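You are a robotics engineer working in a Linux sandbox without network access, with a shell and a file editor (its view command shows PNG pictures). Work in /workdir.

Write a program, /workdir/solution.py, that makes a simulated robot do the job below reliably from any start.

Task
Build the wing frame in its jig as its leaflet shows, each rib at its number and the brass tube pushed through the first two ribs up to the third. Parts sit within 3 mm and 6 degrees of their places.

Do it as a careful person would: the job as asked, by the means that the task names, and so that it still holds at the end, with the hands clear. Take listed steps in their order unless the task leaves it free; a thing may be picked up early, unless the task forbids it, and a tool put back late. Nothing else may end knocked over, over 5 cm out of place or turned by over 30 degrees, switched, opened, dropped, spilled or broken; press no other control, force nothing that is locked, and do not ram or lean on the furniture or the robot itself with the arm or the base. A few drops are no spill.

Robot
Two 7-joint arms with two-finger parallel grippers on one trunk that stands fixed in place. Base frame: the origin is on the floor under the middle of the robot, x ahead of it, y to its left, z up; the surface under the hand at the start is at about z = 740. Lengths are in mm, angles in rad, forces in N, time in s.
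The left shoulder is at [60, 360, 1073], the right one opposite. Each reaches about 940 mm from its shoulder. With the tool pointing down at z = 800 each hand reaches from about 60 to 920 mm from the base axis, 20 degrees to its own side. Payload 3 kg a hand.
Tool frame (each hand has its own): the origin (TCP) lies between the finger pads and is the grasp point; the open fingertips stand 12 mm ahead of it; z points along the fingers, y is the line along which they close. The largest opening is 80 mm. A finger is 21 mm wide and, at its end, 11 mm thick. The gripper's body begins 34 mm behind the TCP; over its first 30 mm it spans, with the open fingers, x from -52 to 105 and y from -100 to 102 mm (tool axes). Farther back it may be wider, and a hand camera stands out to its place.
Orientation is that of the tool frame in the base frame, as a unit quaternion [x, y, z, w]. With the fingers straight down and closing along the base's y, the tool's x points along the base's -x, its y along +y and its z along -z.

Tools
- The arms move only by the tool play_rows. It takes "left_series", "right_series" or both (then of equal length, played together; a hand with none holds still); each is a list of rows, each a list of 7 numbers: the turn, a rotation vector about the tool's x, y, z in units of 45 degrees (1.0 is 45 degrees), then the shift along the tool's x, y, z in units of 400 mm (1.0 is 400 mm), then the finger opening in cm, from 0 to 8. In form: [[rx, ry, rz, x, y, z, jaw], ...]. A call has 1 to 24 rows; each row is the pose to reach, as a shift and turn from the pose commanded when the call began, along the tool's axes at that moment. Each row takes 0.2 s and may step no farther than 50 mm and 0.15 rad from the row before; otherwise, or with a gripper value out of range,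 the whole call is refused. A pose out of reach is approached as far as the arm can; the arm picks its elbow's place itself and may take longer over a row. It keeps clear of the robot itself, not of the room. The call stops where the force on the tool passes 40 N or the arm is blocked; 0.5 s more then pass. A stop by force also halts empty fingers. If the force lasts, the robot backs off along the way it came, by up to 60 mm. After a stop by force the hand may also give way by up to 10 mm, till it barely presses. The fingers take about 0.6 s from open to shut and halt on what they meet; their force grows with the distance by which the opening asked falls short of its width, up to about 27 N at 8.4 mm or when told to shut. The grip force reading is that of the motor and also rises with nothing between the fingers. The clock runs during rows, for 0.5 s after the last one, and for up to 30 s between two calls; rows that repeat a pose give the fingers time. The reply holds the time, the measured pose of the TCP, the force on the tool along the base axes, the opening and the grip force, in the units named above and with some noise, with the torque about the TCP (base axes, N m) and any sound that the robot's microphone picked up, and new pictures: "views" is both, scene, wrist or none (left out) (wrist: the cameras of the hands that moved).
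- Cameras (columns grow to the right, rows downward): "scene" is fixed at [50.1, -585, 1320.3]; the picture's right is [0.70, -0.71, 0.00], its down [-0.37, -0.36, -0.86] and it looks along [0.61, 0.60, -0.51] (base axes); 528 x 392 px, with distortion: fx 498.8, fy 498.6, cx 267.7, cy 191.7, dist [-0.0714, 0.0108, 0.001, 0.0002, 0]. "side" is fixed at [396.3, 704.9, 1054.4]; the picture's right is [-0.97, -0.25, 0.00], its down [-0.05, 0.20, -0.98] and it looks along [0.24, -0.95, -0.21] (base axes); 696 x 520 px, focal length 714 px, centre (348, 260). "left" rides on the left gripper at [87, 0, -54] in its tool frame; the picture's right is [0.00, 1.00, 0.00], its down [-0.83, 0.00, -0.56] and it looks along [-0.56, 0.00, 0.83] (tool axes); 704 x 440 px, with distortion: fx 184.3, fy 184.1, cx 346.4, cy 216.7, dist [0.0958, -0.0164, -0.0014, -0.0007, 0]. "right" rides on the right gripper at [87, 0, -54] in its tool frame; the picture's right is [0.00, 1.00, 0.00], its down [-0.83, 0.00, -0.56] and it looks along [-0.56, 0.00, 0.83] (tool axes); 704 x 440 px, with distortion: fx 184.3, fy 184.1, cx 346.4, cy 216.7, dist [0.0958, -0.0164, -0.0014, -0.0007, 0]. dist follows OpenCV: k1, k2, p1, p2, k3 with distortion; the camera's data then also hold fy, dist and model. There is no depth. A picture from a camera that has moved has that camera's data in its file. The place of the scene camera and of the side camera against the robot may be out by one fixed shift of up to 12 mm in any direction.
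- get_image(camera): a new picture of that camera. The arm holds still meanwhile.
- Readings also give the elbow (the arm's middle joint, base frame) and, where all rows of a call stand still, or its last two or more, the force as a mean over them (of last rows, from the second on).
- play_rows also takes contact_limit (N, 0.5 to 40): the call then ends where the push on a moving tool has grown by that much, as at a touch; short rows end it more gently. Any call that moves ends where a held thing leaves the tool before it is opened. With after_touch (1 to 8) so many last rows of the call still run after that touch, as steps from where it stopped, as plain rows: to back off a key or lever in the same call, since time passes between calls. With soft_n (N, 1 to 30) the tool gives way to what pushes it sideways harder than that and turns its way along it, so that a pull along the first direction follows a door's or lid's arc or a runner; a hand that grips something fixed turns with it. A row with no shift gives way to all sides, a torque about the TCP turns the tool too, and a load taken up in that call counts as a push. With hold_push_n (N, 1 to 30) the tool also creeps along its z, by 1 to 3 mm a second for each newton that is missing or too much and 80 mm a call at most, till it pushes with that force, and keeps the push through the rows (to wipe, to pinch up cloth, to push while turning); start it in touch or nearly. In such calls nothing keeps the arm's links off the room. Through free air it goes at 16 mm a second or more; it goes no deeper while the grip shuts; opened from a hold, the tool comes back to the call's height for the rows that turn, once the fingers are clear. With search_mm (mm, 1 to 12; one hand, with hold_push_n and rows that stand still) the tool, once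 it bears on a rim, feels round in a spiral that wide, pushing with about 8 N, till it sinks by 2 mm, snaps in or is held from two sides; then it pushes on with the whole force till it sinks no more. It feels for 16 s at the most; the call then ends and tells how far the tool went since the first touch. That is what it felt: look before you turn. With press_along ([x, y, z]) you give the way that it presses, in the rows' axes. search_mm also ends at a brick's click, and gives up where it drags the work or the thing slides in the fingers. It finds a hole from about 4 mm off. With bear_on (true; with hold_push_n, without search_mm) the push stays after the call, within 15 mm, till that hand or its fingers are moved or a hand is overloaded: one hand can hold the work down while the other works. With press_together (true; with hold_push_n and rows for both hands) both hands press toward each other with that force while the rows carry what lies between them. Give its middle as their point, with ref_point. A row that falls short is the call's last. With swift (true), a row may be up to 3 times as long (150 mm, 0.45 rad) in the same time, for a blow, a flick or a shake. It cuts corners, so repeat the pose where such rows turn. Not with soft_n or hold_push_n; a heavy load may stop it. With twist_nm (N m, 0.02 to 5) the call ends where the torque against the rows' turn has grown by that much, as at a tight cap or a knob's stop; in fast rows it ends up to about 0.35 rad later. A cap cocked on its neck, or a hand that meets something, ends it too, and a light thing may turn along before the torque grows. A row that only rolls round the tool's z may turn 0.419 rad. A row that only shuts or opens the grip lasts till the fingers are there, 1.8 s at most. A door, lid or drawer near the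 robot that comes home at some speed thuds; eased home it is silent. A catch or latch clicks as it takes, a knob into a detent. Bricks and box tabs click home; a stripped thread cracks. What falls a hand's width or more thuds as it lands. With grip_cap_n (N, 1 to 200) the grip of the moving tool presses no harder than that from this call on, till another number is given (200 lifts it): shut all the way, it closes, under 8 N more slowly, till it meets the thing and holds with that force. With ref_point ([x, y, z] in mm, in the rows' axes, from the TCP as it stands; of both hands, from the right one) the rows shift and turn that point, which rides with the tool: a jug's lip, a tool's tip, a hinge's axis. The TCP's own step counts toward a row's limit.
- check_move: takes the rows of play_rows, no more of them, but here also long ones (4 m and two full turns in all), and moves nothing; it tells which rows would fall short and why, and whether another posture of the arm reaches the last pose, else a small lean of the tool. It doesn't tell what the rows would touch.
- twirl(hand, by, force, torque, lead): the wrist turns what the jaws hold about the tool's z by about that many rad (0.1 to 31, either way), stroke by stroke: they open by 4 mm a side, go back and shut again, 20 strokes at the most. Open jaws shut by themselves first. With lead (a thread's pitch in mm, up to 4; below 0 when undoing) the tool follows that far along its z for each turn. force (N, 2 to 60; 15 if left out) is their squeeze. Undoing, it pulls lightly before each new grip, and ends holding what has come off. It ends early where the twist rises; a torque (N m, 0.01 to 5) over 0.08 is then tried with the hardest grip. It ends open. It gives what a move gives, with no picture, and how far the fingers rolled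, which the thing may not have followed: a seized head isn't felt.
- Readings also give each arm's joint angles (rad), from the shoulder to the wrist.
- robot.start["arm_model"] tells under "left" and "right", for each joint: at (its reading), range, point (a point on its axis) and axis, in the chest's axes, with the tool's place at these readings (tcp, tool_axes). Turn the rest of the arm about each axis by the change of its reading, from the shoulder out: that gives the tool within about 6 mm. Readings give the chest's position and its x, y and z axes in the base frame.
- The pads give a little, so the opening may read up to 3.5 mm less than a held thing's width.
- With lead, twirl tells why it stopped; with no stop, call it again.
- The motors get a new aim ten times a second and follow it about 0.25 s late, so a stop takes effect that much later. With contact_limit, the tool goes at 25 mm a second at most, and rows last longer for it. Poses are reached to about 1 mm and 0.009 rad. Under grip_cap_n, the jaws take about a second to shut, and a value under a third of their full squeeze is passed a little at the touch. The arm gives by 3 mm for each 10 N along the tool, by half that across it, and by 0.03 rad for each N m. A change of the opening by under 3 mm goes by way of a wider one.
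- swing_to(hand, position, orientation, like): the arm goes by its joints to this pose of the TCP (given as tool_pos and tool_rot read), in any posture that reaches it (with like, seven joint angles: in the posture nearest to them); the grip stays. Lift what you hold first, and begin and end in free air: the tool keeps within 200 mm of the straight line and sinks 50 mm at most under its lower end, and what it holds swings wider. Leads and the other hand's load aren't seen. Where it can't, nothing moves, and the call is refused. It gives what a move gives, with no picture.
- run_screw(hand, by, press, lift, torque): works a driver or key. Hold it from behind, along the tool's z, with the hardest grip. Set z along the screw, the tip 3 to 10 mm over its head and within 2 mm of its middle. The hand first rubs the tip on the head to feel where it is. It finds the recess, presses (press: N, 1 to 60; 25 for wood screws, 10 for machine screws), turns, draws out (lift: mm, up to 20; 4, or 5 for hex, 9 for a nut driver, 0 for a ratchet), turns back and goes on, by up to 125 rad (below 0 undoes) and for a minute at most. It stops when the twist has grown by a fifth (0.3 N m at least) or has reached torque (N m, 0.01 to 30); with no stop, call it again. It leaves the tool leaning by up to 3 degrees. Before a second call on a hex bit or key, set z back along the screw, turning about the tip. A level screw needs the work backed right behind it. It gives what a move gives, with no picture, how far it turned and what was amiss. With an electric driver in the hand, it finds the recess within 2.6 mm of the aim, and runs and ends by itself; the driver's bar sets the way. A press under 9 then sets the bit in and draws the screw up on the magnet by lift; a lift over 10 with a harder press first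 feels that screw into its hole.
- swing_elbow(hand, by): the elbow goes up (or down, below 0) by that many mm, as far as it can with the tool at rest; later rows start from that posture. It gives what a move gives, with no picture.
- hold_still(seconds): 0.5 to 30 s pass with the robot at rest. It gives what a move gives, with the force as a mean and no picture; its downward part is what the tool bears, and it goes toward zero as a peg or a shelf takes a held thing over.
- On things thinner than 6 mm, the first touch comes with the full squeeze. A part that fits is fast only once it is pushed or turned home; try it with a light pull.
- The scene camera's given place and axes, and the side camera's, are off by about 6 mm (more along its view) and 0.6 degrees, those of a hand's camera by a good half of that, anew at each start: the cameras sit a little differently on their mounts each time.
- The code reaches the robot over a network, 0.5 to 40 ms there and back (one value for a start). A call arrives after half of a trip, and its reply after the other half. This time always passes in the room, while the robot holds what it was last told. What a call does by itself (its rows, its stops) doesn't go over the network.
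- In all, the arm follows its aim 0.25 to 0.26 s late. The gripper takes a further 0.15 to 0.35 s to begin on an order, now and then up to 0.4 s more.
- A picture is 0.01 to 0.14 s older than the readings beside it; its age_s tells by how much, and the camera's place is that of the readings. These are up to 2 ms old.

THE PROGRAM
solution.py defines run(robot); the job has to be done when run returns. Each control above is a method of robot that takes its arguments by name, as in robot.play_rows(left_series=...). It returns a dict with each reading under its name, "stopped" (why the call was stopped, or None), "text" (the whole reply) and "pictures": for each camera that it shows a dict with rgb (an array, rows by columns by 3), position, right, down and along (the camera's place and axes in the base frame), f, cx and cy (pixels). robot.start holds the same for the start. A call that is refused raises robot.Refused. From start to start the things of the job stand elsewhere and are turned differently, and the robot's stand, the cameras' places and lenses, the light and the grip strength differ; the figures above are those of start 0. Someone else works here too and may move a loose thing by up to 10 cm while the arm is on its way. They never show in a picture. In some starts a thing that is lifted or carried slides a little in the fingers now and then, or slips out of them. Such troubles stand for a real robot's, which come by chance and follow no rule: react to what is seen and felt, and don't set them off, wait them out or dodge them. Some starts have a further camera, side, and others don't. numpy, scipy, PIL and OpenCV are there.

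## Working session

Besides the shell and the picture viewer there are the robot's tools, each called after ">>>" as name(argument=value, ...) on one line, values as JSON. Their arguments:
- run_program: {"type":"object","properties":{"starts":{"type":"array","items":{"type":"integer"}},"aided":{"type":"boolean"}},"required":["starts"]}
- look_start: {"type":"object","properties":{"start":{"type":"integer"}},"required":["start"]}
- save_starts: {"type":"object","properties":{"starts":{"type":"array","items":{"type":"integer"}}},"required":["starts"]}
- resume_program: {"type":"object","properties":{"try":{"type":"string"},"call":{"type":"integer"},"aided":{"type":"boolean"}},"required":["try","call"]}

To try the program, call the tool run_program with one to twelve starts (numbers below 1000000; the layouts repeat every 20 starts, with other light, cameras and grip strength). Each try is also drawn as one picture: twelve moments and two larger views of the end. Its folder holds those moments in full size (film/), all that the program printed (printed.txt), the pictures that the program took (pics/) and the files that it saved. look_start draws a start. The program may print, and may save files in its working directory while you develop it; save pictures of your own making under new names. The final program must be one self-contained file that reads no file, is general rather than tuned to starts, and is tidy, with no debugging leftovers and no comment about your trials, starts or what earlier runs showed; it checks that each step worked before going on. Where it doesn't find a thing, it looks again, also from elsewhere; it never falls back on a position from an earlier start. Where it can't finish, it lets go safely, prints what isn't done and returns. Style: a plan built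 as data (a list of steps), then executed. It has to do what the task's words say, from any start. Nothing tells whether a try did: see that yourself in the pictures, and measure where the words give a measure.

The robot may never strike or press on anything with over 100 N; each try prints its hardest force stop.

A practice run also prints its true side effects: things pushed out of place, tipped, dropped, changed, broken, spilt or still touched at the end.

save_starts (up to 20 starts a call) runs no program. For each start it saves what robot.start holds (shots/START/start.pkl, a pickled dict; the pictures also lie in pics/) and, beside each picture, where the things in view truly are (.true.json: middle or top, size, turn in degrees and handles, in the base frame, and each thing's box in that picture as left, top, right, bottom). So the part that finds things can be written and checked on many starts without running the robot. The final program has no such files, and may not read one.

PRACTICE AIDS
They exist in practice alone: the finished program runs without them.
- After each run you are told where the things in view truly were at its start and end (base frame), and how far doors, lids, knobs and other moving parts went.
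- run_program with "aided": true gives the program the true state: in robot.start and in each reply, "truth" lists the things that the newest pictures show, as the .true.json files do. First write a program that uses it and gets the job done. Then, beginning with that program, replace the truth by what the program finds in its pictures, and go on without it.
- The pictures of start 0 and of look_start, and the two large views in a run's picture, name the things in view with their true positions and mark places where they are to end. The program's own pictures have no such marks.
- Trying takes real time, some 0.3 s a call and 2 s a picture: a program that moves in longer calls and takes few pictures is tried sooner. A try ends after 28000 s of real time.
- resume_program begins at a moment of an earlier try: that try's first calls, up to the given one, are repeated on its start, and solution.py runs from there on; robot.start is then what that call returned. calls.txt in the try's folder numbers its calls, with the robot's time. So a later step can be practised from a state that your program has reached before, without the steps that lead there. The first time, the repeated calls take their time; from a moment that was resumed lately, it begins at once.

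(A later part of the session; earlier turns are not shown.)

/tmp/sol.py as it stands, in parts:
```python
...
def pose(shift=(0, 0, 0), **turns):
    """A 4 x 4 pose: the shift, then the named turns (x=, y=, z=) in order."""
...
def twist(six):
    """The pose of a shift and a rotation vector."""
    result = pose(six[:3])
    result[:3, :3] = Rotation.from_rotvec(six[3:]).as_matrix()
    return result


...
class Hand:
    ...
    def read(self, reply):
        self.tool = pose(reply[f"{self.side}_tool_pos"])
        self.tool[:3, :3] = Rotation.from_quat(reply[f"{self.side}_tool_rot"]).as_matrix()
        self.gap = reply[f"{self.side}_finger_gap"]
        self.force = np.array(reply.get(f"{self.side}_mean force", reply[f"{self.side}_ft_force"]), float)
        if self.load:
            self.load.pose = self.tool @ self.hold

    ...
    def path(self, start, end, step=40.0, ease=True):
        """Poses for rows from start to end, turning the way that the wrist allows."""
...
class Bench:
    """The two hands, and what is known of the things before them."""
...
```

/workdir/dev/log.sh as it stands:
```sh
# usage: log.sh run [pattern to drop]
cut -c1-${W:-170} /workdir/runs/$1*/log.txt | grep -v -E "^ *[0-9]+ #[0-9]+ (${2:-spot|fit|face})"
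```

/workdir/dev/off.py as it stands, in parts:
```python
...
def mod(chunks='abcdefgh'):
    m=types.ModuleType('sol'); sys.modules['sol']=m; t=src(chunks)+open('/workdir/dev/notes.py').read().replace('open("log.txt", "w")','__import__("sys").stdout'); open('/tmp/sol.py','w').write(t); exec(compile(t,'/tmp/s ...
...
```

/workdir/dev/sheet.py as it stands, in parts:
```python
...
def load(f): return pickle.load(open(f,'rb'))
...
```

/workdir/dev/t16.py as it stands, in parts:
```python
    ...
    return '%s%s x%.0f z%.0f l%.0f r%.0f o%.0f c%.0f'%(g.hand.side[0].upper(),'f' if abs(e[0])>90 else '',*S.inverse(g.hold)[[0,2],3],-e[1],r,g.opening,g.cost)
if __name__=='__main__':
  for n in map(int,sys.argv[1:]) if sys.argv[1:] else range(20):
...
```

```bash
cd /workdir; W=150 sh dev/log.sh 025_start33 'spot|fit|face|STATE|found|ribs|press|route|last look|gripped' | cut -c6- | awk '/rib [1-7]/ && /T-moved|T-held|HOLD/ {next} {print}'
```

```text
#0 STEP find the jig and the parts 0
#41 mount right [0.14 0.69 -3.61 | -0.49 0.13 -0.13]
#41 mount left [3.07 1.27 -0.24 | -0.03 -0.38 -0.05]
#50 STEP set the tip block on its pins 0
#74 shove down True (-0.32 -0.78 0.83) (0.50 0.20 0.40)
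#77 shoved (-31.12 -18.08 1.33) (-31.18 -18.00 0.00) (1.50 1.60 3.00)
#84 T-moved tip block (770.00 46.00 750.00 -5.00 0.00) (743.00 28.00 750.00 -5.00 0.00)
#109 T-held tip block (-0.47 0.03 -0.11) (-90.00 0.00)
#109 HOLD tip block 0.92 [-0.27 0.38 -0.16 | 0.03 -0.05 -0.05] 29.50
#119 poke 0 0 16 [-0.27 -0.01 0.01 | -0.13 -0.02 -0.01] (-0.80 0.13 4.59)
#123 T-moved tip block (577.00 -316.00 809.00 -90.00 0.00) (575.00 -315.00 777.00 -90.00 0.00)
#125 PLACED tip block 0.98 [-0.62 0.28 0.12 | 0.06 -0.02 0.17] (0.62 0.43 0.13)
#125 STEP lay the lower spar 0
#157 T-held lower spar (-0.10 -0.30 -0.14) (-90.00 3.00)
#157 HOLD lower spar 0.90 [-0.00 -0.53 -0.77 | 0.05 -0.33 0.04] 7.20
#168 poke 0 0 24 [-0.44 0.84 -0.48 | -0.24 0.10 0.04] (-0.06 0.87 4.88)
#172 T-moved lower spar (556.00 -152.00 802.00 -90.00 3.00) (555.00 -153.00 770.00 -90.00 0.00)
#179 PLACED lower spar 0.98 [-0.94 0.48 0.83 | -0.53 -0.17 -0.02] (0.94 0.52 1.26)
#179 STEP lay the leading edge 0
#202 shove down False (0.04 0.08 -0.33) (-0.50 -0.40 0.20)
#210 shoved (-17.96 -0.12 0.07) (-18.00 0.02 0.00) (0.40 -0.10 0.00)
#213 T-moved leading edge (796.00 -170.00 763.00 -90.00 0.00) (781.00 -169.00 763.00 -90.00 0.00)
#241 T-held leading edge (-0.01 0.07 -0.41) (-88.00 1.00)
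#241 HOLD leading edge 0.90 [0.14 -0.28 0.62 | 0.03 -0.39 -0.02] 6.80
#252 poke 0 0 19 [-0.23 0.43 -0.42 | -0.06 0.24 0.03] (-0.43 1.12 4.84)
#256 T-moved leading edge (521.00 -152.00 805.00 -88.00 1.00) (521.00 -153.00 772.00 -87.00 0.00)
#263 PLACED leading edge 0.97 [-0.04 0.20 0.35 | 1.17 -0.10 0.01] (0.04 0.24 0.61)
#263 STEP lay the trailing edge 0
#271 shove down False (-0.08 -0.16 0.97) (-0.30 -0.30 0.30)
#274 shoved (-10.68 0.24 -0.13) (-11.00 0.01 -0.00) (0.20 -0.50 -0.30)
#277 T-moved upper spar (750.00 -170.00 761.00 -90.00 0.00) (743.00 -170.00 761.00 -90.00 0.00)
#297 shove down True (0.15 -0.25 -0.40) (0.40 -0.10 1.20)
#300 shoved (-47.85 0.35 0.50) (-48.00 0.01 -0.00) (-0.30 -0.10 1.50)
#303 T-moved trailing edge (823.00 -170.00 761.00 -90.00 0.00) (780.00 -169.00 761.00 -91.00 0.00)
#334 T-held trailing edge (-1.61 -0.15 -0.09) (-98.00 9.00)
#334 HOLD trailing edge 0.92 [-1.08 -0.53 -1.25 | 0.03 -0.59 0.10] 15.00
#345 poke 0 0 12 [0.25 0.63 1.06 | -0.21 0.21 0.07] (0.12 -0.31 4.37)
#349 T-moved trailing edge (640.00 -154.00 802.00 -98.00 9.00) (640.00 -154.00 770.00 -98.00 0.00)
#356 PLACED trailing edge 0.97 [-0.34 0.25 0.40 | 0.52 -0.13 -0.04] (0.34 0.36 0.74)
#356 STEP stand rib 1 at its number 0
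#393 poke 0 0 24 [0.20 0.38 0.50 | 0.20 -0.16 -0.29] (-0.30 -0.18 4.00)
#399 PLACED rib 1 0.96 [0.45 0.47 0.13 | -0.03 0.01 -0.19] (0.45 0.59 0.14)
#399 STEP stand rib 2 at its number 0
#440 poke 0 0 14 [-0.11 0.15 -0.07 | -0.05 -0.17 0.02] (0.70 0.04 4.91)
#446 PLACED rib 2 0.93 [-0.89 -0.42 0.32 | -0.52 0.11 0.11] (0.89 0.48 0.38)
#446 STEP stand rib 3 at its number 0
#489 poke 0 0 14 [-0.15 -0.02 0.07 | -0.08 -0.03 0.26] (-0.05 -1.04 4.25)
#495 PLACED rib 3 0.95 [0.33 -0.11 0.23 | -0.17 0.07 0.42] (0.33 0.51 0.27)
#495 STEP stand rib 4 at its number 0
#530 poke 0 0 14 [-0.69 -0.31 0.26 | 0.06 0.19 -0.21] (-0.79 -0.65 4.83)
#536 PLACED rib 4 0.93 [-0.32 0.36 0.20 | -0.08 0.06 -0.08] (0.32 0.40 0.23)
#536 STEP stand rib 5 at its number 0
#564 poke 0 0 14 [0.57 0.30 5.59 | 0.18 0.05 0.11] (-0.51 -0.67 4.12)
#572 poke -1 0 14 [-0.93 -0.74 -0.11 | 0.07 0.05 0.11] (-1.04 -0.54 4.90)
#578 PLACED rib 5 0.93 [-0.89 -0.23 0.05 | -0.38 0.07 0.29] (0.89 0.37 0.08)
#578 STEP stand rib 6 at its number 0
#614 poke 0 0 14 [0.13 0.17 0.17 | 0.18 0.15 -0.07] (0.14 0.89 4.84)
#620 PLACED rib 6 0.91 [-0.34 0.11 0.39 | -0.17 0.64 -0.28] (0.34 0.24 0.68)
#620 STEP stand rib 7 at its number 0
#657 poke 0 0 14 [-0.46 0.20 0.36 | 0.03 0.16 -0.08] (-0.47 0.29 4.54)
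#663 PLACED rib 7 0.88 [0.25 0.22 0.08 | 0.16 0.23 -0.04] (0.25 0.23 0.17)
#663 STEP lay the upper spar 0
#698 T-held upper spar (-0.26 -0.02 -1.05) (-90.00 0.00)
#698 HOLD upper spar 0.85 [-0.01 -0.36 -0.89 | 0.03 -0.16 -0.02] 7.00
#703 poke 0 0 11 [-0.28 -0.63 6.80 | -0.12 -0.42 -0.07] (0.17 0.24 4.23)
#712 poke -1 0 11 [-0.74 -0.42 6.39 | 0.05 -0.09 0.01] (0.41 1.01 4.39)
#723 poke 1 0 11 [1.14 0.08 1.71 | -0.36 -0.01 0.50] (-0.60 0.75 4.29)
#727 T-moved upper spar (556.00 -153.00 816.00 -90.00 0.00) (556.00 -152.00 787.00 -90.00 1.00)
#734 PLACED upper spar 0.96 [1.15 -0.46 3.11 | -0.52 -1.39 0.39] (1.19 1.45 6.68)
#734 SETBACK the upper spar is not in its place 
#750 STEP lay the upper spar 1
#764 SETBACK the upper spar is not where it was 
#778 STEP lay the upper spar 2
#792 SETBACK the upper spar is not where it was 
#795 T-moved lower spar (555.00 -153.00 770.00 -90.00 0.00) (556.00 -152.00 787.00 -90.00 1.00)
#795 T-moved lower spar (556.00 -152.00 787.00 -90.00 1.00) (555.00 -153.00 770.00 -90.00 0.00)
#797 T-moved lower spar (555.00 -153.00 770.00 -90.00 0.00) (556.00 -152.00 787.00 -90.00 1.00)
#797 T-moved lower spar (556.00 -152.00 787.00 -90.00 1.00) (555.00 -153.00 770.00 -90.00 0.00)
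#798 SETBACK the right hand fell short: out of reach 
#801 UNDONE (lay the upper spar push the tube through ribs 1 and 2 up to rib 3 check the whole frame)
```

```bash
cd /workdir; W=150 sh dev/log.sh 025_start36 'spot|fit|face|STATE|found|ribs|press|route|last look|gripped' | cut -c6- | awk '/rib [1-7]/ && /T-held|HOLD/ {next} {print}'
```

```text
#0 STEP find the jig and the parts 0
#42 mount right [-0.78 2.49 4.53 | -0.11 0.01 0.50]
#42 mount left [0.81 0.72 5.47 | -0.63 -0.06 -0.04]
#47 STEP set the tip block on its pins 0
#63 shove down True (0.43 -0.03 -1.06) (-0.40 1.00 0.50)
#66 shoved (-40.97 -24.53 -0.46) (-41.57 -24.00 0.00) (-0.30 0.80 4.30)
#70 T-moved tip block (842.00 1.00 750.00 -10.00 0.00) (805.00 -22.00 750.00 -12.00 0.00)
#90 T-held tip block (1.03 0.09 -0.23) (-90.00 0.00)
#90 HOLD tip block 0.88 [1.48 0.01 -0.61 | -0.01 -0.15 -0.03] 29.70
#97 poke 0 0 16 [-0.28 -0.12 0.13 | 0.23 0.02 -0.12] (-1.14 0.48 4.46)
#101 T-moved tip block (627.00 -366.00 808.00 -90.00 0.00) (626.00 -366.00 777.00 -90.00 0.00)
#103 PLACED tip block 0.91 [0.27 -0.00 -0.17 | 0.86 0.26 0.21] (0.27 0.19 0.40)
#103 STEP lay the lower spar 0
#138 T-held lower spar (0.10 0.55 0.42) (-90.00 3.00)
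#138 HOLD lower spar 0.91 [-0.00 -0.19 -0.61 | 0.02 -0.38 -0.00] 7.30
#149 poke 0 0 24 [0.43 0.12 -0.10 | 0.10 0.36 -0.15] (0.58 0.32 4.11)
#153 T-moved lower spar (605.00 -205.00 802.00 -90.00 3.00) (605.00 -203.00 770.00 -90.00 0.00)
#160 PLACED lower spar 0.99 [-0.50 0.06 0.82 | -0.15 -0.14 -0.10] (0.50 0.32 1.18)
#160 STEP lay the leading edge 0
#183 shove down False (-0.06 -0.21 -0.40) (-0.30 -0.50 0.00)
#191 shoved (-22.46 0.59 0.60) (-22.00 0.01 0.00) (0.80 -0.30 0.00)
#194 T-moved leading edge (846.00 -220.00 763.00 -90.00 0.00) (826.00 -219.00 763.00 -90.00 0.00)
#226 T-held leading edge (0.11 0.44 1.17) (-87.00 2.00)
#226 HOLD leading edge 0.92 [-0.46 -0.26 0.84 | 0.04 -0.44 -0.06] 7.00
#247 poke 0 0 19 [1.05 0.54 -0.97 | 0.32 -0.22 -0.14] (-0.45 0.08 4.73)
#251 T-moved leading edge (570.00 -203.00 805.00 -87.00 2.00) (571.00 -202.00 772.00 -87.00 0.00)
#251 T-moved tip block (626.00 -366.00 777.00 -90.00 0.00) (634.00 -351.00 782.00 -65.00 48.00)
#258 PLACED leading edge 0.94 [0.86 0.06 0.49 | 1.58 -0.06 -0.08] (0.86 0.27 0.64)
#258 STEP lay the trailing edge 0
#268 shove down False (-0.67 -0.25 -0.45) (-0.20 -0.60 0.20)
#276 shoved (-11.07 0.15 0.95) (-11.00 0.01 -0.00) (-0.40 0.70 0.20)
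#279 T-moved upper spar (800.00 -220.00 761.00 -90.00 0.00) (792.00 -220.00 761.00 -90.00 0.00)
#294 shove down True (0.48 0.09 0.39) (-0.70 -0.10 0.90)
#297 shoved (-52.92 -0.11 1.39) (-52.00 -0.03 -0.00) (1.10 -0.50 3.40)
#300 T-moved trailing edge (873.00 -220.00 761.00 -90.00 0.00) (825.00 -219.00 761.00 -90.00 0.00)
#325 T-held trailing edge (0.02 0.01 0.87) (-98.00 9.00)
#325 HOLD trailing edge 0.90 [-0.78 -0.47 -1.24 | 0.02 -0.08 -0.04] 14.70
#334 poke 0 0 12 [1.32 0.10 2.13 | 0.04 -0.39 -0.08] (-0.04 1.09 4.06)
#338 T-moved trailing edge (690.00 -204.00 802.00 -98.00 9.00) (691.00 -202.00 772.00 -98.00 10.00)
#345 PLACED trailing edge 0.97 [1.58 -0.21 2.67 | 4.60 0.42 0.07] (1.59 0.39 3.75)
#345 SETBACK the trailing edge is not in its place 
#363 STEP lay the trailing edge 1
#394 T-held trailing edge (0.14 0.01 0.50) (-98.00 5.00)
#394 T-moved tip block (634.00 -351.00 782.00 -65.00 48.00) (632.00 -352.00 782.00 -66.00 51.00)
#394 HOLD trailing edge 0.88 [-0.73 -0.19 -0.67 | 0.01 0.20 -0.01] 15.10
#408 poke 0 0 12 [0.79 0.02 0.54 | -0.21 -0.28 0.03] (0.04 0.79 4.62)
#412 T-moved trailing edge (690.00 -203.00 803.00 -98.00 5.00) (691.00 -202.00 770.00 -98.00 0.00)
#412 T-moved tip block (632.00 -352.00 782.00 -66.00 51.00) (629.00 -352.00 783.00 -64.00 57.00)
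#419 PLACED trailing edge 0.95 [1.47 -0.29 0.32 | 0.31 -0.13 0.04] (1.47 0.38 0.64)
#419 STEP stand rib 1 at its number 0
#458 poke 0 0 24 [-0.05 0.02 0.62 | 0.36 0.01 0.12] (-0.66 0.23 4.77)
#462 T-moved rib 1 (637.00 -60.00 808.00 -90.00 0.00) (636.00 -60.00 777.00 -90.00 0.00)
#462 T-moved trailing edge (691.00 -202.00 770.00 -98.00 0.00) (685.00 -201.00 776.00 -101.00 11.00)
#462 T-moved tip block (629.00 -352.00 783.00 -64.00 57.00) (632.00 -352.00 784.00 -57.00 36.00)
#464 PLACED rib 1 0.97 [0.61 -0.21 0.34 | -0.17 -0.01 0.05] (0.61 0.25 0.36)
#464 STEP stand rib 2 at its number 0
#501 poke 0 0 14 [-0.52 -0.55 0.79 | 0.10 0.03 0.12] (-0.78 -0.09 4.18)
#505 T-moved rib 2 (633.00 -104.00 808.00 -90.00 0.00) (632.00 -104.00 777.00 -90.00 0.00)
#507 PLACED rib 2 0.87 [-0.98 0.17 0.25 | -0.33 0.24 0.19] (0.98 0.48 0.39)
#507 STEP stand rib 3 at its number 0
#549 poke 0 0 14 [1.20 0.77 7.21 | 0.10 -0.35 -0.25] (-0.50 -0.23 4.43)
#559 poke -1 0 14 [-0.63 0.15 1.45 | 0.22 0.34 0.21] (-0.99 0.33 4.35)
#563 T-moved rib 3 (632.00 -147.00 809.00 -89.00 0.00) (632.00 -148.00 777.00 -90.00 0.00)
#563 T-moved trailing edge (685.00 -201.00 776.00 -101.00 11.00) (692.00 -202.00 774.00 -97.00 5.00)
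#565 PLACED rib 3 0.96 [0.56 -0.25 0.26 | -0.27 -0.01 0.23] (0.56 0.38 0.27)
#565 STEP stand rib 4 at its number 0
#604 poke 0 0 14 [-0.31 -0.12 0.27 | -0.08 0.13 0.05] (-1.08 -0.02 4.71)
#608 T-moved rib 4 (631.00 -192.00 808.00 -89.00 0.00) (630.00 -192.00 777.00 -90.00 0.00)
#610 PLACED rib 4 0.96 [0.69 -0.48 0.49 | -0.45 0.07 0.18] (0.69 0.58 0.53)
#610 STEP stand rib 5 at its number 0
#649 poke 0 0 14 [-0.45 0.60 0.01 | 0.39 -0.09 0.08] (0.44 0.27 4.46)
#653 T-moved rib 5 (629.00 -236.00 809.00 -90.00 0.00) (628.00 -236.00 777.00 -90.00 0.00)
#655 PLACED rib 5 0.95 [0.50 0.06 0.29 | -0.31 0.17 0.18] (0.50 0.29 0.38)
#655 STEP stand rib 6 at its number 0
#695 poke 0 0 14 [-0.54 0.30 0.47 | 0.10 0.46 -0.25] (-0.73 -0.44 4.31)
#699 T-moved rib 6 (627.00 -280.00 808.00 -90.00 0.00) (626.00 -280.00 777.00 -90.00 0.00)
#701 PLACED rib 6 0.91 [0.67 0.25 0.37 | -0.06 0.27 -0.17] (0.67 0.33 0.49)
#701 STEP stand rib 7 at its number 0
#742 poke 0 0 14 [-0.93 0.34 -0.05 | -0.12 0.05 0.21] (-0.77 -0.28 4.73)
#746 T-moved rib 7 (626.00 -324.00 810.00 -89.00 0.00) (624.00 -326.00 777.00 -90.00 0.00)
#746 T-moved leading edge (571.00 -202.00 772.00 -87.00 0.00) (571.00 -205.00 772.00 -87.00 0.00)
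#746 T-moved trailing edge (692.00 -202.00 774.00 -97.00 5.00) (691.00 -204.00 771.00 -97.00 0.00)
#746 T-moved tip block (632.00 -352.00 784.00 -57.00 36.00) (630.00 -355.00 784.00 -70.00 58.00)
#748 PLACED rib 7 0.91 [-0.16 -0.32 0.19 | 0.32 0.06 0.08] (0.16 0.36 0.21)
#748 STEP lay the upper spar 0
#778 T-held upper spar (0.83 -0.26 0.12) (-90.00 0.00)
#778 HOLD upper spar 0.81 [0.00 -0.05 -0.78 | 0.00 0.07 -0.04] 6.90
#795 poke 0 0 11 [4.75 -0.65 6.44 | -0.37 -0.56 -0.16] (0.81 0.24 4.50)
#805 poke -1 0 11 [0.72 -0.31 7.18 | 0.28 -0.39 0.08] (0.16 0.25 4.57)
#812 poke 1 0 11 [0.84 -0.45 7.26 | 0.04 -0.47 0.08] (-0.71 0.80 4.46)
#822 poke 0 1 11 [0.57 1.71 5.99 | -0.20 -0.72 -0.24] (0.02 0.83 4.36)
#831 poke 0 -1 11 [0.71 -0.17 5.69 | -0.12 0.34 0.08] (0.15 0.73 4.39)
#844 poke -2 0 11 [-1.81 -0.13 5.85 | -0.45 -0.15 -0.24] (0.04 0.42 4.13)
#854 poke 2 0 11 [2.27 -0.25 6.09 | -0.28 -1.45 -0.08] (-0.15 -0.16 4.07)
#866 poke 0 2 11 [1.55 1.36 5.24 | -0.04 -0.56 -0.00] (0.85 0.43 4.49)
#872 poke 0 -2 11 [0.52 -1.47 6.78 | -0.37 -0.39 -0.08] (1.03 0.25 4.23)
#872 SETBACK the upper spar does not go into its place 
#883 lowered [0.20 -0.10 0.70 | -0.24 -0.41 0.16] (0.60 -1.00 0.70)
#887 T-moved upper spar (606.00 -205.00 816.00 -90.00 0.00) (792.00 -220.00 761.00 -90.00 0.00)
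#887 T-moved trailing edge (691.00 -204.00 771.00 -97.00 0.00) (692.00 -203.00 777.00 -98.00 3.00)
#887 T-moved tip block (630.00 -355.00 784.00 -70.00 58.00) (625.00 -358.00 786.00 -79.00 22.00)
#898 STEP lay the upper spar 1
#935 T-held upper spar (0.47 -0.06 0.66) (-90.00 1.00)
#935 HOLD upper spar 0.80 [-0.00 -0.14 -0.06 | 0.01 0.33 0.11] 6.80
#940 poke 0 0 11 [0.96 -0.22 6.48 | -0.24 -0.09 -0.25] (1.22 0.15 4.29)
#950 poke -1 0 11 [-0.42 0.03 4.42 | -0.24 0.39 -0.09] (1.17 0.42 4.46)
#961 poke 1 0 11 [2.61 -0.19 6.19 | 0.24 -0.42 -0.09] (0.62 0.21 4.51)
#971 poke 0 1 11 [0.36 1.35 3.84 | 0.00 0.47 -0.01] (0.52 0.95 4.49)
#980 poke 0 -1 11 [0.26 -0.09 5.78 | -0.08 -0.09 0.07] (-0.15 -0.34 4.05)
#992 poke -2 0 11 [-1.54 1.12 4.88 | -0.08 -0.09 0.39] (0.60 0.11 4.43)
#1001 poke 2 0 11 [1.71 0.31 5.61 | -0.08 -1.06 0.07] (-0.18 0.52 4.18)
#1006 poke 0 2 11 [0.83 1.24 5.34 | -0.08 -0.58 -0.01] (0.84 0.70 4.36)
#1015 poke 0 -2 11 [0.02 -1.68 7.17 | 0.00 -0.50 -0.25] (0.48 1.40 4.16)
#1015 SETBACK the upper spar does not go into its place 
#1021 lowered [-0.70 -0.10 0.30 | 0.24 -0.40 -0.25] (0.30 1.00 -0.10)
#1026 T-moved upper spar (605.00 -203.00 816.00 -90.00 1.00) (792.00 -219.00 761.00 -90.00 0.00)
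#1026 T-moved leading edge (571.00 -205.00 772.00 -87.00 0.00) (571.00 -202.00 772.00 -87.00 0.00)
#1026 T-moved trailing edge (692.00 -203.00 777.00 -98.00 3.00) (691.00 -201.00 779.00 -98.00 4.00)
#1026 T-moved tip block (625.00 -358.00 786.00 -79.00 22.00) (624.00 -358.00 785.00 -77.00 15.00)
#1039 STEP lay the upper spar 2
#1073 T-held upper spar (0.43 -0.34 -0.30) (-90.00 1.00)
#1073 HOLD upper spar 0.81 [-0.00 -0.09 -0.31 | 0.01 0.19 0.10] 7.00
#1083 poke 0 0 11 [0.71 -0.15 5.39 | -0.24 0.07 0.18] (0.76 0.33 4.35)
#1093 poke -1 0 11 [-0.09 0.79 5.39 | -0.24 0.07 0.01] (0.67 -0.22 4.12)
#1099 poke 1 0 11 [0.83 -0.36 7.29 | 0.00 -0.66 0.01] (-0.26 0.96 3.97)
#1108 poke 0 1 11 [0.24 0.64 5.34 | -0.24 -0.09 -0.15] (1.03 0.39 4.46)
#1118 poke 0 -1 11 [0.55 -0.54 5.52 | -0.32 -0.17 0.10] (0.95 0.68 4.35)
#1128 poke -2 0 11 [-1.26 -0.07 5.34 | -0.08 -0.09 0.34] (0.40 0.04 4.56)
#1138 poke 2 0 11 [1.18 0.39 5.58 | 0.00 -0.33 0.18] (0.42 0.43 4.28)
#1147 poke 0 2 11 [0.63 1.40 5.14 | -0.24 -0.09 0.01] (1.16 0.13 4.00)
#1158 poke 0 -2 11 [0.07 -1.98 7.70 | 0.24 -0.25 -0.15] (0.49 0.23 4.26)
#1158 SETBACK the upper spar does not go into its place 
#1165 lowered [-0.59 -1.20 0.51 | 0.16 -0.16 0.08] (0.90 0.30 2.00)
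#1170 T-moved rib 7 (624.00 -326.00 777.00 -90.00 0.00) (623.00 -323.00 777.00 -90.00 0.00)
#1170 T-moved upper spar (606.00 -203.00 816.00 -90.00 1.00) (793.00 -219.00 761.00 -90.00 0.00)
#1183 STEP lay the upper spar 3
#1196 SETBACK the right hand fell short: out of reach 
#1199 UNDONE (lay the upper spar push the tube through ribs 1 and 2 up to rib 3 check the whole frame)
```

```bash
cd /workdir; W=170 sh dev/log.sh 025_start28 'spot|fit|face|STATE|ribs|press' | cut -c6- | awk '/STEP push the tube/ {p=1} p {print}' | head -70; grep -n -E "SETBACK|stopped|SOUND" runs/025_start*/log.txt | cut -c1-220
```

```text
#841 STEP push the tube through ribs 1 and 2 up to rib 3 0
#841 route tube 41.00 R x30 z9.0 l16 r0 o11 c41 None
#848 route tube 36.50 R x30 z9.0 l16 r0 o13 c36 None
#850 last look tube 0.94 [-0.18 0.41 -0.37 | 0.00 0.00 0.00]
#861 gripped tube 6.90 (0.52 -0.04 0.15) (-0.03 -0.17 0.05)
#864 stopped stopped in row 3 (right hand): the held thing left the tool; the commanded pose is now the measured one
#864 SETBACK the right hand fell short: stopped in row 3 (right hand): the held thing left the tool; the commanded pose is now the measured one 
#868 T-moved tube (718.00 -80.00 760.00 87.00 13.00) (713.00 -83.00 758.00 70.00 18.00)
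#879 found tube 0.74 0.89 [713.51 -82.59 757.35 | -0.12 -15.79 69.89]
#879 STEP push the tube through ribs 1 and 2 up to rib 3 1
#879 route tube 37.00 R x30 z9.0 l8 r5 o12 c37 None
#888 route tube 57.17 R x30 z9.0 l-24 r5 o11 c57 None
#890 last look tube 0.91 [0.56 -0.05 -0.24 | -0.00 0.00 -0.02]
#906 gripped tube 6.80 (-0.36 0.44 0.49) (-0.49 0.42 1.10)
#910 T-held tube (-0.77 0.22 0.93) (90.00 2.00)
#910 HOLD tube 0.90 [0.34 -0.39 -1.26 | 0.00 -0.77 0.06] 6.80
#920 fed 88.00 ((0 0) (0 0)) False [82.04 0.08 -0.62 | 0.25 0.24 -0.03] (0.80 0.60 0.20)
#930 fed 44.00 ((0 0) (0 0)) False [30.49 0.04 -0.19 | -0.25 -0.10 -0.01] (-0.20 0.50 0.50)
#938 pushed False [-2.75 0.18 0.55 | 0.25 -0.08 0.06] (0.00 0.20 1.10)
#939 pushed False [0.25 -0.42 0.45 | 0.17 -0.00 0.06] (0.40 0.60 0.20)
#942 T-moved tube (576.00 99.00 808.00 90.00 2.00) (577.00 4.00 775.00 90.00 0.00)
#944 PLACED tube 0.95 [-0.65 0.09 -0.70 | -0.09 -0.00 0.22] (0.65 0.28 0.70)
#944 STEP check the whole frame 0
#962 PLACED tip block 0.85 [-0.66 -0.41 0.35 | 0.05 -0.01 0.24] (0.66 0.63 0.36)
#962 PLACED lower spar 0.86 [0.02 -0.61 -0.40 | 0.09 0.14 -0.11] (0.02 0.89 0.76)
#962 PLACED leading edge 0.98 [-0.55 0.51 -0.04 | 0.82 -0.05 0.02] (0.55 0.56 0.16)
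#962 PLACED trailing edge 0.94 [0.25 -0.39 0.37 | -0.43 -0.03 -0.00] (0.25 0.39 0.45)
#962 PLACED rib 1 0.92 [-0.25 -0.39 0.53 | 0.47 -0.09 -0.04] (0.25 0.45 0.68)
#962 PLACED rib 2 0.96 [0.26 -0.29 0.33 | -0.22 -0.00 -0.02] (0.26 0.32 0.34)
#962 PLACED rib 3 0.96 [0.61 -0.06 0.28 | -0.21 -0.03 -0.26] (0.61 0.44 0.33)
#962 PLACED rib 4 0.96 [0.72 0.33 0.19 | -0.11 -0.02 0.07] (0.72 0.43 0.22)
#962 PLACED rib 5 0.91 [0.78 -0.24 0.08 | -0.08 -0.06 0.07] (0.78 0.27 0.15)
#962 PLACED rib 6 0.92 [0.67 0.31 -0.09 | -0.08 -0.21 0.05] (0.67 0.37 0.18)
#962 PLACED rib 7 0.89 [-0.03 -0.27 0.04 | 0.21 -0.12 0.17] (0.03 0.34 0.16)
#962 PLACED upper spar 0.95 [-0.75 -0.64 0.06 | 0.37 -0.04 0.08] (0.75 0.85 0.15)
#962 PLACED tube 0.96 [0.24 -0.27 -0.98 | -0.01 0.33 -0.04] (0.24 0.30 1.28)
#965 UNDONE ()
runs/025_start20/log.txt:325: 855 #635 SETBACK the rib 5 does not go into its place 
runs/025_start20/log.txt:382: 959 #713 SETBACK the rib 5 is not in its place 
runs/025_start20/log.txt:412: 994 #730 SETBACK the rib 5 was not found 
runs/025_start20/log.txt:442:1041 #752 SETBACK the rib 5 was not found 
runs/025_start21/log.txt:131: 298 #181 SETBACK the fingers met something beside the leading edge 
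runs/025_start21/log.txt:209: 411 #265 SETBACK the leading edge is not in its place 
runs/025_start21/log.txt:298: 574 #372 SETBACK the trailing edge is not where it was 
runs/025_start21/log.txt:343: 614 #395 SETBACK the trailing edge was not found 
runs/025_start21/log.txt:390: 684 #442 SETBACK the trailing edge was not found 
runs/025_start21/log.txt:441: 746 #487 SETBACK the trailing edge was not found 
runs/025_start28/log.txt:73: 178 #65 SETBACK the left hand fell short: out of reach 
runs/025_start28/log.txt:460:1149 #864 stopped stopped in row 3 (right hand): the held thing left the tool; the commanded pose is now the measured one
runs/025_start28/log.txt:461:1149 #864 SETBACK the right hand fell short: stopped in row 3 (right hand): the held thing left the tool; the commanded pose is now the measured one 
runs/025_start32/log.txt:71: 133 #49 SETBACK 'float' object has no attribute 'astype' Traceback (most recent call last):
runs/025_start32/log.txt:149: 195 #71 SETBACK 'float' object has no attribute 'astype' Traceback (most recent call last):
runs/025_start32/log.txt:227: 254 #91 SETBACK 'float' object has no attribute 'astype' Traceback (most recent call last):
runs/025_start32/log.txt:305: 305 #113 SETBACK 'float' object has no attribute 'astype' Traceback (most recent call last):
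runs/025_start33/log.txt:374: 985 #734 SETBACK the upper spar is not in its place 
runs/025_start33/log.txt:396:1039 #764 SETBACK the upper spar is not where it was 
runs/025_start33/log.txt:418:1088 #792 SETBACK the upper spar is not where it was 
runs/025_start33/log.txt:423:1095 #798 SETBACK the right hand fell short: out of reach 
runs/025_start36/log.txt:198: 500 #345 SETBACK the trailing edge is not in its place 
runs/025_start36/log.txt:491:1164 #872 SETBACK the upper spar does not go into its place 
runs/025_start36/log.txt:563:1349 #1015 SETBACK the upper spar does not go into its place 
runs/025_start36/log.txt:631:1528 #1158 SETBACK the upper spar does not go into its place 
runs/025_start36/log.txt:653:1583 #1196 SETBACK the right hand fell short: out of reach 
```

```bash
cd /workdir; ls runs | tr '\n' ' '; grep -h "T-held" runs/0*/log.txt | awk '{print}' | sed 's/[()]//g' | awk '{n=NF; x=$(n-4); y=$(n-3); z=$(n-2); if (x*x+y*y+z*z>4.5) print}' | head -30; echo; grep -c "T-held" runs/0*/log.txt | grep -v ":0"
```

```text
002_start0 003_start0 004_start0 005_start0 006_start0 009_start1 009_start13 009_start16 010_start1 011_start1 012_start1 013_start2 014_start2 015_start2 016_start2 017_start2 018_start2 019_start2 020_start2 021_start2 022_start3 022_start4 022_start5 022_start6 022_start7 022_start9 023_start2 024_start16 025_start20 025_start21 025_start28 025_start32 025_start33 025_start36  285 #169 T-held lower spar -0.34 -0.06 -3.57 -90.00 3.00
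 544 #394 T-held rib 1 14.75 179.99 -47.72 9.00 0.00
 592 #443 T-held rib 2 1.82 43.08 -32.90 -90.00 0.00
 448 #378 T-held rib 2 -0.72 -0.16 -2.25 -90.00 0.00
 561 #500 T-held rib 5 0.35 -0.27 -2.56 -90.00 0.00
 667 #468 T-held rib 3 0.28 -0.32 -2.12 -83.00 0.00
 753 #556 T-held rib 5 0.19 -0.37 -3.90 -83.00 0.00
 735 #506 T-held rib 3 0.38 0.49 -3.78 -90.00 0.00
1022 #761 T-held rib 7 -0.00 -0.32 -2.80 -90.00 1.00

runs/021_start2/log.txt:12
runs/022_start3/log.txt:13
runs/022_start4/log.txt:13
runs/022_start5/log.txt:12
runs/022_start7/log.txt:13
runs/025_start20/log.txt:10
runs/025_start21/log.txt:4
runs/025_start28/log.txt:13
runs/025_start33/log.txt:12
runs/025_start36/log.txt:15
```

```bash
cd /workdir; grep "T-held" runs/0*/log.txt | sed 's/[()]//g' | awk '{n=NF; z=$(n-2); if (z<-1.6) print}' | cut -c1-150; echo; grep -h -B1 -A1 "T-held" runs/022_start{3,4,5,7}/log.txt runs/025_start20/log.txt runs/025_start28/log.txt | grep -E "T-held|HOLD" | cut -c6-110 | paste - - | awk '{print}' | cut -c1-190 | sed 's/  */ /g' | head -80; sed -n 860,868p runs/025_start28/calls.txt | cut -c1-200
```

```text
runs/022_start4/log.txt: 285 #169 T-held lower spar -0.34 -0.06 -3.57 -90.00 3.00
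runs/022_start4/log.txt: 544 #394 T-held rib 1 14.75 179.99 -47.72 9.00 0.00
runs/022_start4/log.txt: 592 #443 T-held rib 2 1.82 43.08 -32.90 -90.00 0.00
runs/022_start5/log.txt: 186 #97 T-held tip block 0.63 -0.24 -1.82 -90.00 0.00
runs/022_start5/log.txt: 540 #397 T-held rib 1 0.15 0.51 -1.94 -90.00 0.00
runs/022_start5/log.txt: 742 #595 T-held rib 6 0.87 0.18 -1.67 -90.00 0.00
runs/022_start5/log.txt: 796 #653 T-held rib 7 -0.11 -0.58 -1.74 -90.00 1.00
runs/022_start7/log.txt: 448 #378 T-held rib 2 -0.72 -0.16 -2.25 -90.00 0.00
runs/022_start7/log.txt: 561 #500 T-held rib 5 0.35 -0.27 -2.56 -90.00 0.00
runs/025_start20/log.txt: 567 #381 T-held rib 1 0.82 -0.08 -1.79 -83.00 0.00
runs/025_start20/log.txt: 667 #468 T-held rib 3 0.28 -0.32 -2.12 -83.00 0.00
runs/025_start20/log.txt: 753 #556 T-held rib 5 0.19 -0.37 -3.90 -83.00 0.00
runs/025_start28/log.txt: 735 #506 T-held rib 3 0.38 0.49 -3.78 -90.00 0.00
runs/025_start28/log.txt:1022 #761 T-held rib 7 -0.00 -0.32 -2.80 -90.00 1.00

#111 T-held tip block (-1.97 0.08 -0.42) (-90.00 0.00)	#155 T-held lower spar (-0.43 -0.10 -0.61) (-90.00 0.00)
#224 T-held leading edge (0.97 0.23 -0.92) (-87.00 0.00)	#312 T-held trailing edge (-0.15 -0.20 -0.04) (-98.00 3.00)
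#345 T-held rib 1 (0.42 -0.28 -0.90) (-90.00 0.00)	#386 T-held rib 2 (1.22 0.06 -0.41) (-90.00 0.00)
#428 T-held rib 3 (-1.16 -0.01 0.37) (-90.00 0.00)	#475 T-held rib 4 (-0.14 -0.34 -0.77) (-89.00 0.00)
#523 T-held rib 5 (-0.12 0.52 0.67) (-90.00 0.00)	#569 T-held rib 6 (-0.70 -0.25 -0.25) (-90.00 0.00)
#617 T-held rib 7 (-0.54 0.14 1.02) (-90.00 1.00)	#660 T-held upper spar (1.41 0.51 -0.06) (-90.00 2.00)
#710 T-held tube (-0.42 0.15 0.07) (-90.00 0.00)	#126 T-held tip block (-0.51 0.27 -0.56) (-90.00 0.00)
#169 T-held lower spar (-0.34 -0.06 -3.57) (-90.00 3.00)	#237 T-held leading edge (-0.67 -0.09 0.20) (-87.00 2.00)
#347 T-held trailing edge (-0.15 -0.03 -0.26) (-98.00 3.00)	#394 T-held rib 1 (14.75 179.99 -47.72) (9.00 0.00)
#443 T-held rib 2 (1.82 43.08 -32.90) (-90.00 0.00)	#520 T-held rib 3 (-0.21 0.20 0.07) (-89.00 0.00)
#560 T-held rib 4 (-0.55 0.38 -0.19) (-90.00 0.00)	#595 T-held rib 5 (0.14 0.26 -0.55) (-89.00 0.00)
#635 T-held rib 6 (-0.51 0.27 0.10) (-90.00 0.00)	#675 T-held rib 7 (-0.94 0.03 0.65) (-89.00 0.00)
#713 T-held upper spar (0.83 -0.49 -0.36) (-90.00 0.00)	#769 T-held tube (-0.13 -0.02 0.35) (-90.00 3.00)
#97 T-held tip block (0.63 -0.24 -1.82) (-90.00 0.00)	#203 T-held lower spar (-0.01 -0.11 0.48) (-90.00 1.00)
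#264 T-held leading edge (0.81 -0.27 0.09) (-88.00 1.00)	#397 T-held rib 1 (0.15 0.51 -1.94) (-90.00 0.00)
#438 T-held rib 2 (-0.19 -0.48 0.15) (-90.00 0.00)	#474 T-held rib 3 (0.11 0.55 -0.26) (-90.00 0.00)
#509 T-held rib 4 (-0.02 -0.11 1.45) (-90.00 0.00)	#552 T-held rib 5 (-0.07 -0.40 0.45) (-90.00 0.00)
#595 T-held rib 6 (0.87 0.18 -1.67) (-90.00 0.00)	#653 T-held rib 7 (-0.11 -0.58 -1.74) (-90.00 1.00)
#697 T-held upper spar (0.64 0.09 -0.03) (-90.00 0.00)	#754 T-held tube (-1.14 -0.20 1.46) (-90.00 0.00)
#123 T-held tip block (-0.48 -0.54 0.19) (-90.00 0.00)	#162 T-held lower spar (0.27 -0.51 -1.06) (-90.00 0.00)
#225 T-held leading edge (0.00 -0.30 1.46) (-87.00 1.00)	#300 T-held trailing edge (0.26 0.53 -0.73) (-97.00 3.00)
#333 T-held rib 1 (0.64 0.08 -1.23) (-90.00 0.00)	#378 T-held rib 2 (-0.72 -0.16 -2.25) (-90.00 0.00)
#426 T-held rib 3 (0.59 0.08 0.25) (-90.00 0.00)	#461 T-held rib 4 (-0.41 0.34 0.13) (-90.00 0.00)
#500 T-held rib 5 (0.35 -0.27 -2.56) (-90.00 0.00)	#602 T-held rib 6 (-0.15 -0.32 -0.51) (-90.00 1.00)
#648 T-held rib 7 (-0.03 0.12 -0.59) (-90.00 0.00)	#681 T-held upper spar (1.01 -0.27 -0.71) (-90.00 0.00)
#735 T-held tube (0.90 -0.19 -1.16) (-90.00 4.00)	#126 T-held tip block (-0.12 -0.12 0.45) (-83.00 0.00)
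#168 T-held lower spar (0.74 0.43 -0.53) (-83.00 3.00)	#256 T-held leading edge (0.43 0.27 0.79) (-81.00 2.00)
#341 T-held trailing edge (0.50 0.40 -0.28) (-91.00 6.00)	#381 T-held rib 1 (0.82 -0.08 -1.79) (-83.00 0.00)
#425 T-held rib 2 (-0.32 0.09 -0.08) (-83.00 0.00)	#468 T-held rib 3 (0.28 -0.32 -2.12) (-83.00 0.00)
#512 T-held rib 4 (-0.19 0.02 -0.35) (-83.00 0.00)	#556 T-held rib 5 (0.19 -0.37 -3.90) (-83.00 0.00)
#697 T-held rib 5 (-0.45 -0.18 -0.72) (-83.00 0.00)	#132 T-held tip block (0.45 0.07 -0.03) (-90.00 4.00)
#186 T-held lower spar (0.52 0.06 0.12) (-90.00 0.00)	#268 T-held leading edge (0.51 -0.05 0.48) (-88.00 2.00)
#363 T-held trailing edge (1.29 -0.21 0.28) (-97.00 3.00)	#417 T-held rib 1 (-0.06 -0.38 -0.20) (-90.00 0.00)
#457 T-held rib 2 (0.22 -0.38 -0.45) (-90.00 0.00)	#506 T-held rib 3 (0.38 0.49 -3.78) (-90.00 0.00)
#611 T-held rib 4 (0.59 0.45 -0.71) (-90.00 0.00)	#660 T-held rib 5 (-0.30 -0.28 -0.10) (-89.00 0.00)
#706 T-held rib 6 (-0.04 -0.26 -0.09) (-90.00 0.00)	#761 T-held rib 7 (-0.00 -0.32 -2.80) (-90.00 1.00)
#808 T-held upper spar (0.07 0.49 -1.06) (-90.00 0.00)	#910 T-held tube (-0.77 0.22 0.93) (90.00 2.00)
860 1304.3 s play_rows
861 1306.0 s play_rows
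862 1308.5 s play_rows
863 1310.0 s play_rows
864 1311.1 s play_rows
865 1312.2 s play_rows
866 1313.2 s play_rows
867 1316.3 s play_rows
868 1316.3 s get_image
```

```bash
cd /workdir; cat dev/off.py; cat dev/t31.py; cat dev/ed.py; ls dev; head -5 runs/025_start20/calls.txt
```

```text
import sys,json,glob,os,pickle,types,time
import numpy as np, cv2
from PIL import Image
np.set_printoptions(precision=2,suppress=True,linewidth=170)
def src(chunks='abcde'):
    return ''.join(open(f).read() for f in sorted(glob.glob('/workdir/src/*.py')) if os.path.basename(f)[0] in chunks)
def mod(chunks='abcdefgh'):
    m=types.ModuleType('sol'); sys.modules['sol']=m; t=src(chunks)+open('/workdir/dev/notes.py').read().replace('open("log.txt", "w")','__import__("sys").stdout'); open('/tmp/sol.py','w').write(t); exec(compile(t,'/tmp/sol.py','exec'),m.__dict__); return m
MOUNT=None
def views(S,run,hands=None,gap=80):
    hands=hands or {s:types.SimpleNamespace(side=s,gap=gap,tool=None,mount_error=np.eye(4)) for s in ('left','right')}
    M=S.twist(np.array([87,0,-53.4,-0.467,-0.468,1.519])); out=[]
    for f in sorted(glob.glob(run+'/pics/*.png')):
        n=os.path.basename(f)[:-4]; side=n.split('_')[1]
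        if side not in hands or n.startswith('000'): continue
        p=json.load(open(f[:-4]+'.json')); p['rgb']=np.array(Image.open(f).convert('RGB'))
        G=S.pose(p['position']); G[:3,:3]=np.transpose([p['right'],p['down'],p['along']])
        hands[side].tool=G@S.inverse(M)
        v=S.View(hands[side],p); v.name=n; out.append(v)
    return out
def grid(ims,cols,f='/workdir/pics/sheet.png'):
    ims=[np.clip(i,0,255).astype(np.uint8) for i in ims]; h=max(i.shape[0] for i in ims); w=max(i.shape[1] for i in ims)
    ims=[np.pad(i,((0,h+2-i.shape[0]),(0,w+2-i.shape[1]),(0,0))) for i in ims]
    while len(ims)%cols: ims.append(0*ims[0])
    Image.fromarray(np.vstack([np.hstack(ims[i:i+cols]) for i in range(0,len(ims),cols)])).save(f)
def overlay(S,v,things,others=(),sc=2,mask=False):
    im=cv2.resize((255*(v.rgb/255.)**0.75).astype(np.uint8),None,fx=sc,fy=sc,interpolation=cv2.INTER_CUBIC)
    if mask:
        m=cv2.resize(v.clear,None,fx=sc,fy=sc,interpolation=cv2.INTER_NEAREST); im[m==0]=(im[m==0]*[1,.6,1]).astype(np.uint8)
    for t in things:
        smp=S.outline_samples(v,t,[o for o in others if o is not t]); p,px,n,g=S.find_edges(v,t,smp,2,False)
        uv=v.project(S.apply(t.pose,p)); g=g&(abs(np.sum((px-uv)*n,1))<1)
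        for u,k in zip(uv,g): cv2.circle(im,tuple(np.round((u+.5)*sc-.5).astype(int)),1,(0,255,255) if k else (255,0,0),-1)
    return im
from off import *
from scipy.optimize import linear_sum_assignment as lsa
from layouts import Rb
S=mod('abcde'); S.QUIET|={'fit','spot','face'}
for run in sys.argv[1:]:
    f=sorted(glob.glob(f'/workdir/runs/{run}/state_*.pkl'),key=lambda s:int(s.split('_')[-1][:-4]))[0]
    st=pickle.load(open(f,'rb')); B=S.Bench(Rb)
    for n,p in st['poses'].items(): B.things[n].pose=p
    for h,d in zip(B.hands,st['hands']): h.mount_error=d['mount_error']
    V=views(S,f'/workdir/runs/{run}',{h.side:h for h in B.hands})[:6]
    ribs=[B.things[f'rib {k}'] for k in range(1,8)]; t0=time.time()
    for flip in (0,180):
        M=np.array([[S.search(V,r.shape.corners,(1,0,0),S.apply(B.holder.pose@S.pose(z=flip),(x,-15.5,16)),3,[S.heading(B.holder.pose)+90+flip])[0] for x in S.SLOTS] for r in ribs])
        a,b=lsa(-M); best=M[a,b].sum()
        sec=max(best-M[i,b[i]]-M[j,b[j]]+M[i,b[j]]+M[j,b[i]] for i in range(7) for j in range(i))
        print(run,flip,np.argsort(b)+1,'%.2f margin %.2f'%(best,best-sec),M[a,b],'%.1fs'%(time.time()-t0))
def sub(f,a,b,n=1):
    import glob
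    f=glob.glob('/workdir/src/'+f+'_*.py')[0] if len(f)==1 else f
    s=open(f).read(); assert a in s,(f,a); open(f,'w').write(s.replace(a,b) if n==0 else s.replace(a,b,n))
def cut(f,a,b,new):
    import glob
    f=glob.glob('/workdir/src/'+f+'_*.py')[0] if len(f)==1 else f
    s=open(f).read(); i=s.index(a); j=s.index(b,i+1) if b else len(s); open(f,'w').write(s[:i]+new+s[j:])
V.pkl
W.pkl
ba.py
ba2.py
base.py
build.sh
ed.py
fitdims.py
geo.py
h2.py
hook.py
hviews.pkl
jigviews.pkl
layouts.py
log.sh
notes.py
off.py
ortho.py
rect.py
sh.py
sheet.py
survey_hook.py
t1.py
t10.py
t11.py
t12.py
t13.py
t14.py
t15.py
t16.py
t17.py
t18.py
t19.py
t2.py
t20.py
t21.py
t22.py
t23.py
t24.py
t25.py
t26.py
t27.py
t28.py
t29.py
t3.py
t30.py
t31.py
t32.py
t4.py
t5.py
t6.py
t7.py
t8.py
t9.py
1 2.6 s play_rows
2 6.6 s play_rows
3 7.3 s play_rows
4 12.6 s play_rows
5 12.7 s get_image
```

```bash
cd /workdir/dev; cat > t33.py <<'E'
# in-hand z slide: compare fits with the truth
from off import *
from layouts import Rb
import re
S=mod('abcde'); S.QUIET|={'fit','spot','face'}
def held(run):
    log=open(f'/workdir/runs/{run}/log.txt').read().split('\n'); calls=[l.split() for l in open(f'/workdir/runs/{run}/calls.txt')]
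    imgs=[int(c[0]) for c in calls if c[-1]=='get_image']; files=[f for f in sorted(glob.glob(f'/workdir/runs/{run}/pics/*.png')) if not os.path.basename(f).startswith('000')]
    last=None
    for l in log:
        m=re.match(r' *\d+ #(\d+) STATE seat',l)
        if m: last=int(m[1])
        m=re.match(r' *\d+ #(\d+) T-held (.*?) \((.*?)\)',l)
        if m and last and int(m[1])-last<6:
            st=pickle.load(open(f'/workdir/runs/{run}/state_{last}.pkl','rb')); B=S.Bench(Rb)
            for n,p in st['poses'].items(): B.things[n].pose=p
            for h,d in zip(B.hands,st['hands']): h.__dict__.update(d); h.load=d['load'] and B.things[d['load']]
            h=[h for h in B.hands if h.load][0]; f=files[imgs.index(int(m[1]))]
            p=json.load(open(f[:-4]+'.json')); p['rgb']=np.array(Image.open(f).convert('RGB'))
            G=S.pose(p['position']); G[:3,:3]=np.transpose([p['right'],p['down'],p['along']])
            if not hasattr(B,'M'): pass
            p0=json.load(open(f'/workdir/runs/{run}/pics/000_{h.side}.json'))
            yield B,h,p,G,np.array(m[3].split(),float),f
            last=None
if __name__=='__main__':
  M=S.twist(np.array([87,0,-53.4,-0.467,-0.468,1.519]))
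  for run in sys.argv[1:]:
    for B,h,p,G,tr,f in held(run):
        print(f, list(p.keys())); break
E
python t33.py 025_start20; cat ../runs/025_start20/pics/007_right.json; cat ../runs/025_start28/pics/000_right.json
```

```text
/workdir/runs/025_start20/pics/151_right.png ['position', 'right', 'down', 'along', 'f', 'cx', 'cy', 'fy', 'dist', 'model', 'age_s', 'rgb']
{"position": [679.2, -285.8, 998.5], "right": [-1.0, 0.0007, -0.0007], "down": [0.0005, 0.9767, 0.2148], "along": [0.0008, 0.2148, -0.9767], "f": 184.3, "cx": 346.4, "cy": 216.7, "fy": 184.1, "dist": [0.0958, -0.0164, -0.0014, -0.0007, 0], "model": "radial", "age_s": 0.026}{"position": [534.3, -224.6, 1043.1], "right": [0.0006, 1.0, -0.0017], "down": [0.8272, 0.0004, 0.562], "along": [0.562, -0.0018, -0.8272], "f": 184.3, "cx": 346.4, "cy": 216.7, "fy": 184.1, "dist": [0.0958, -0.0164, -0.0014, -0.0007, 0], "model": "radial", "age_s": 0.052}
```

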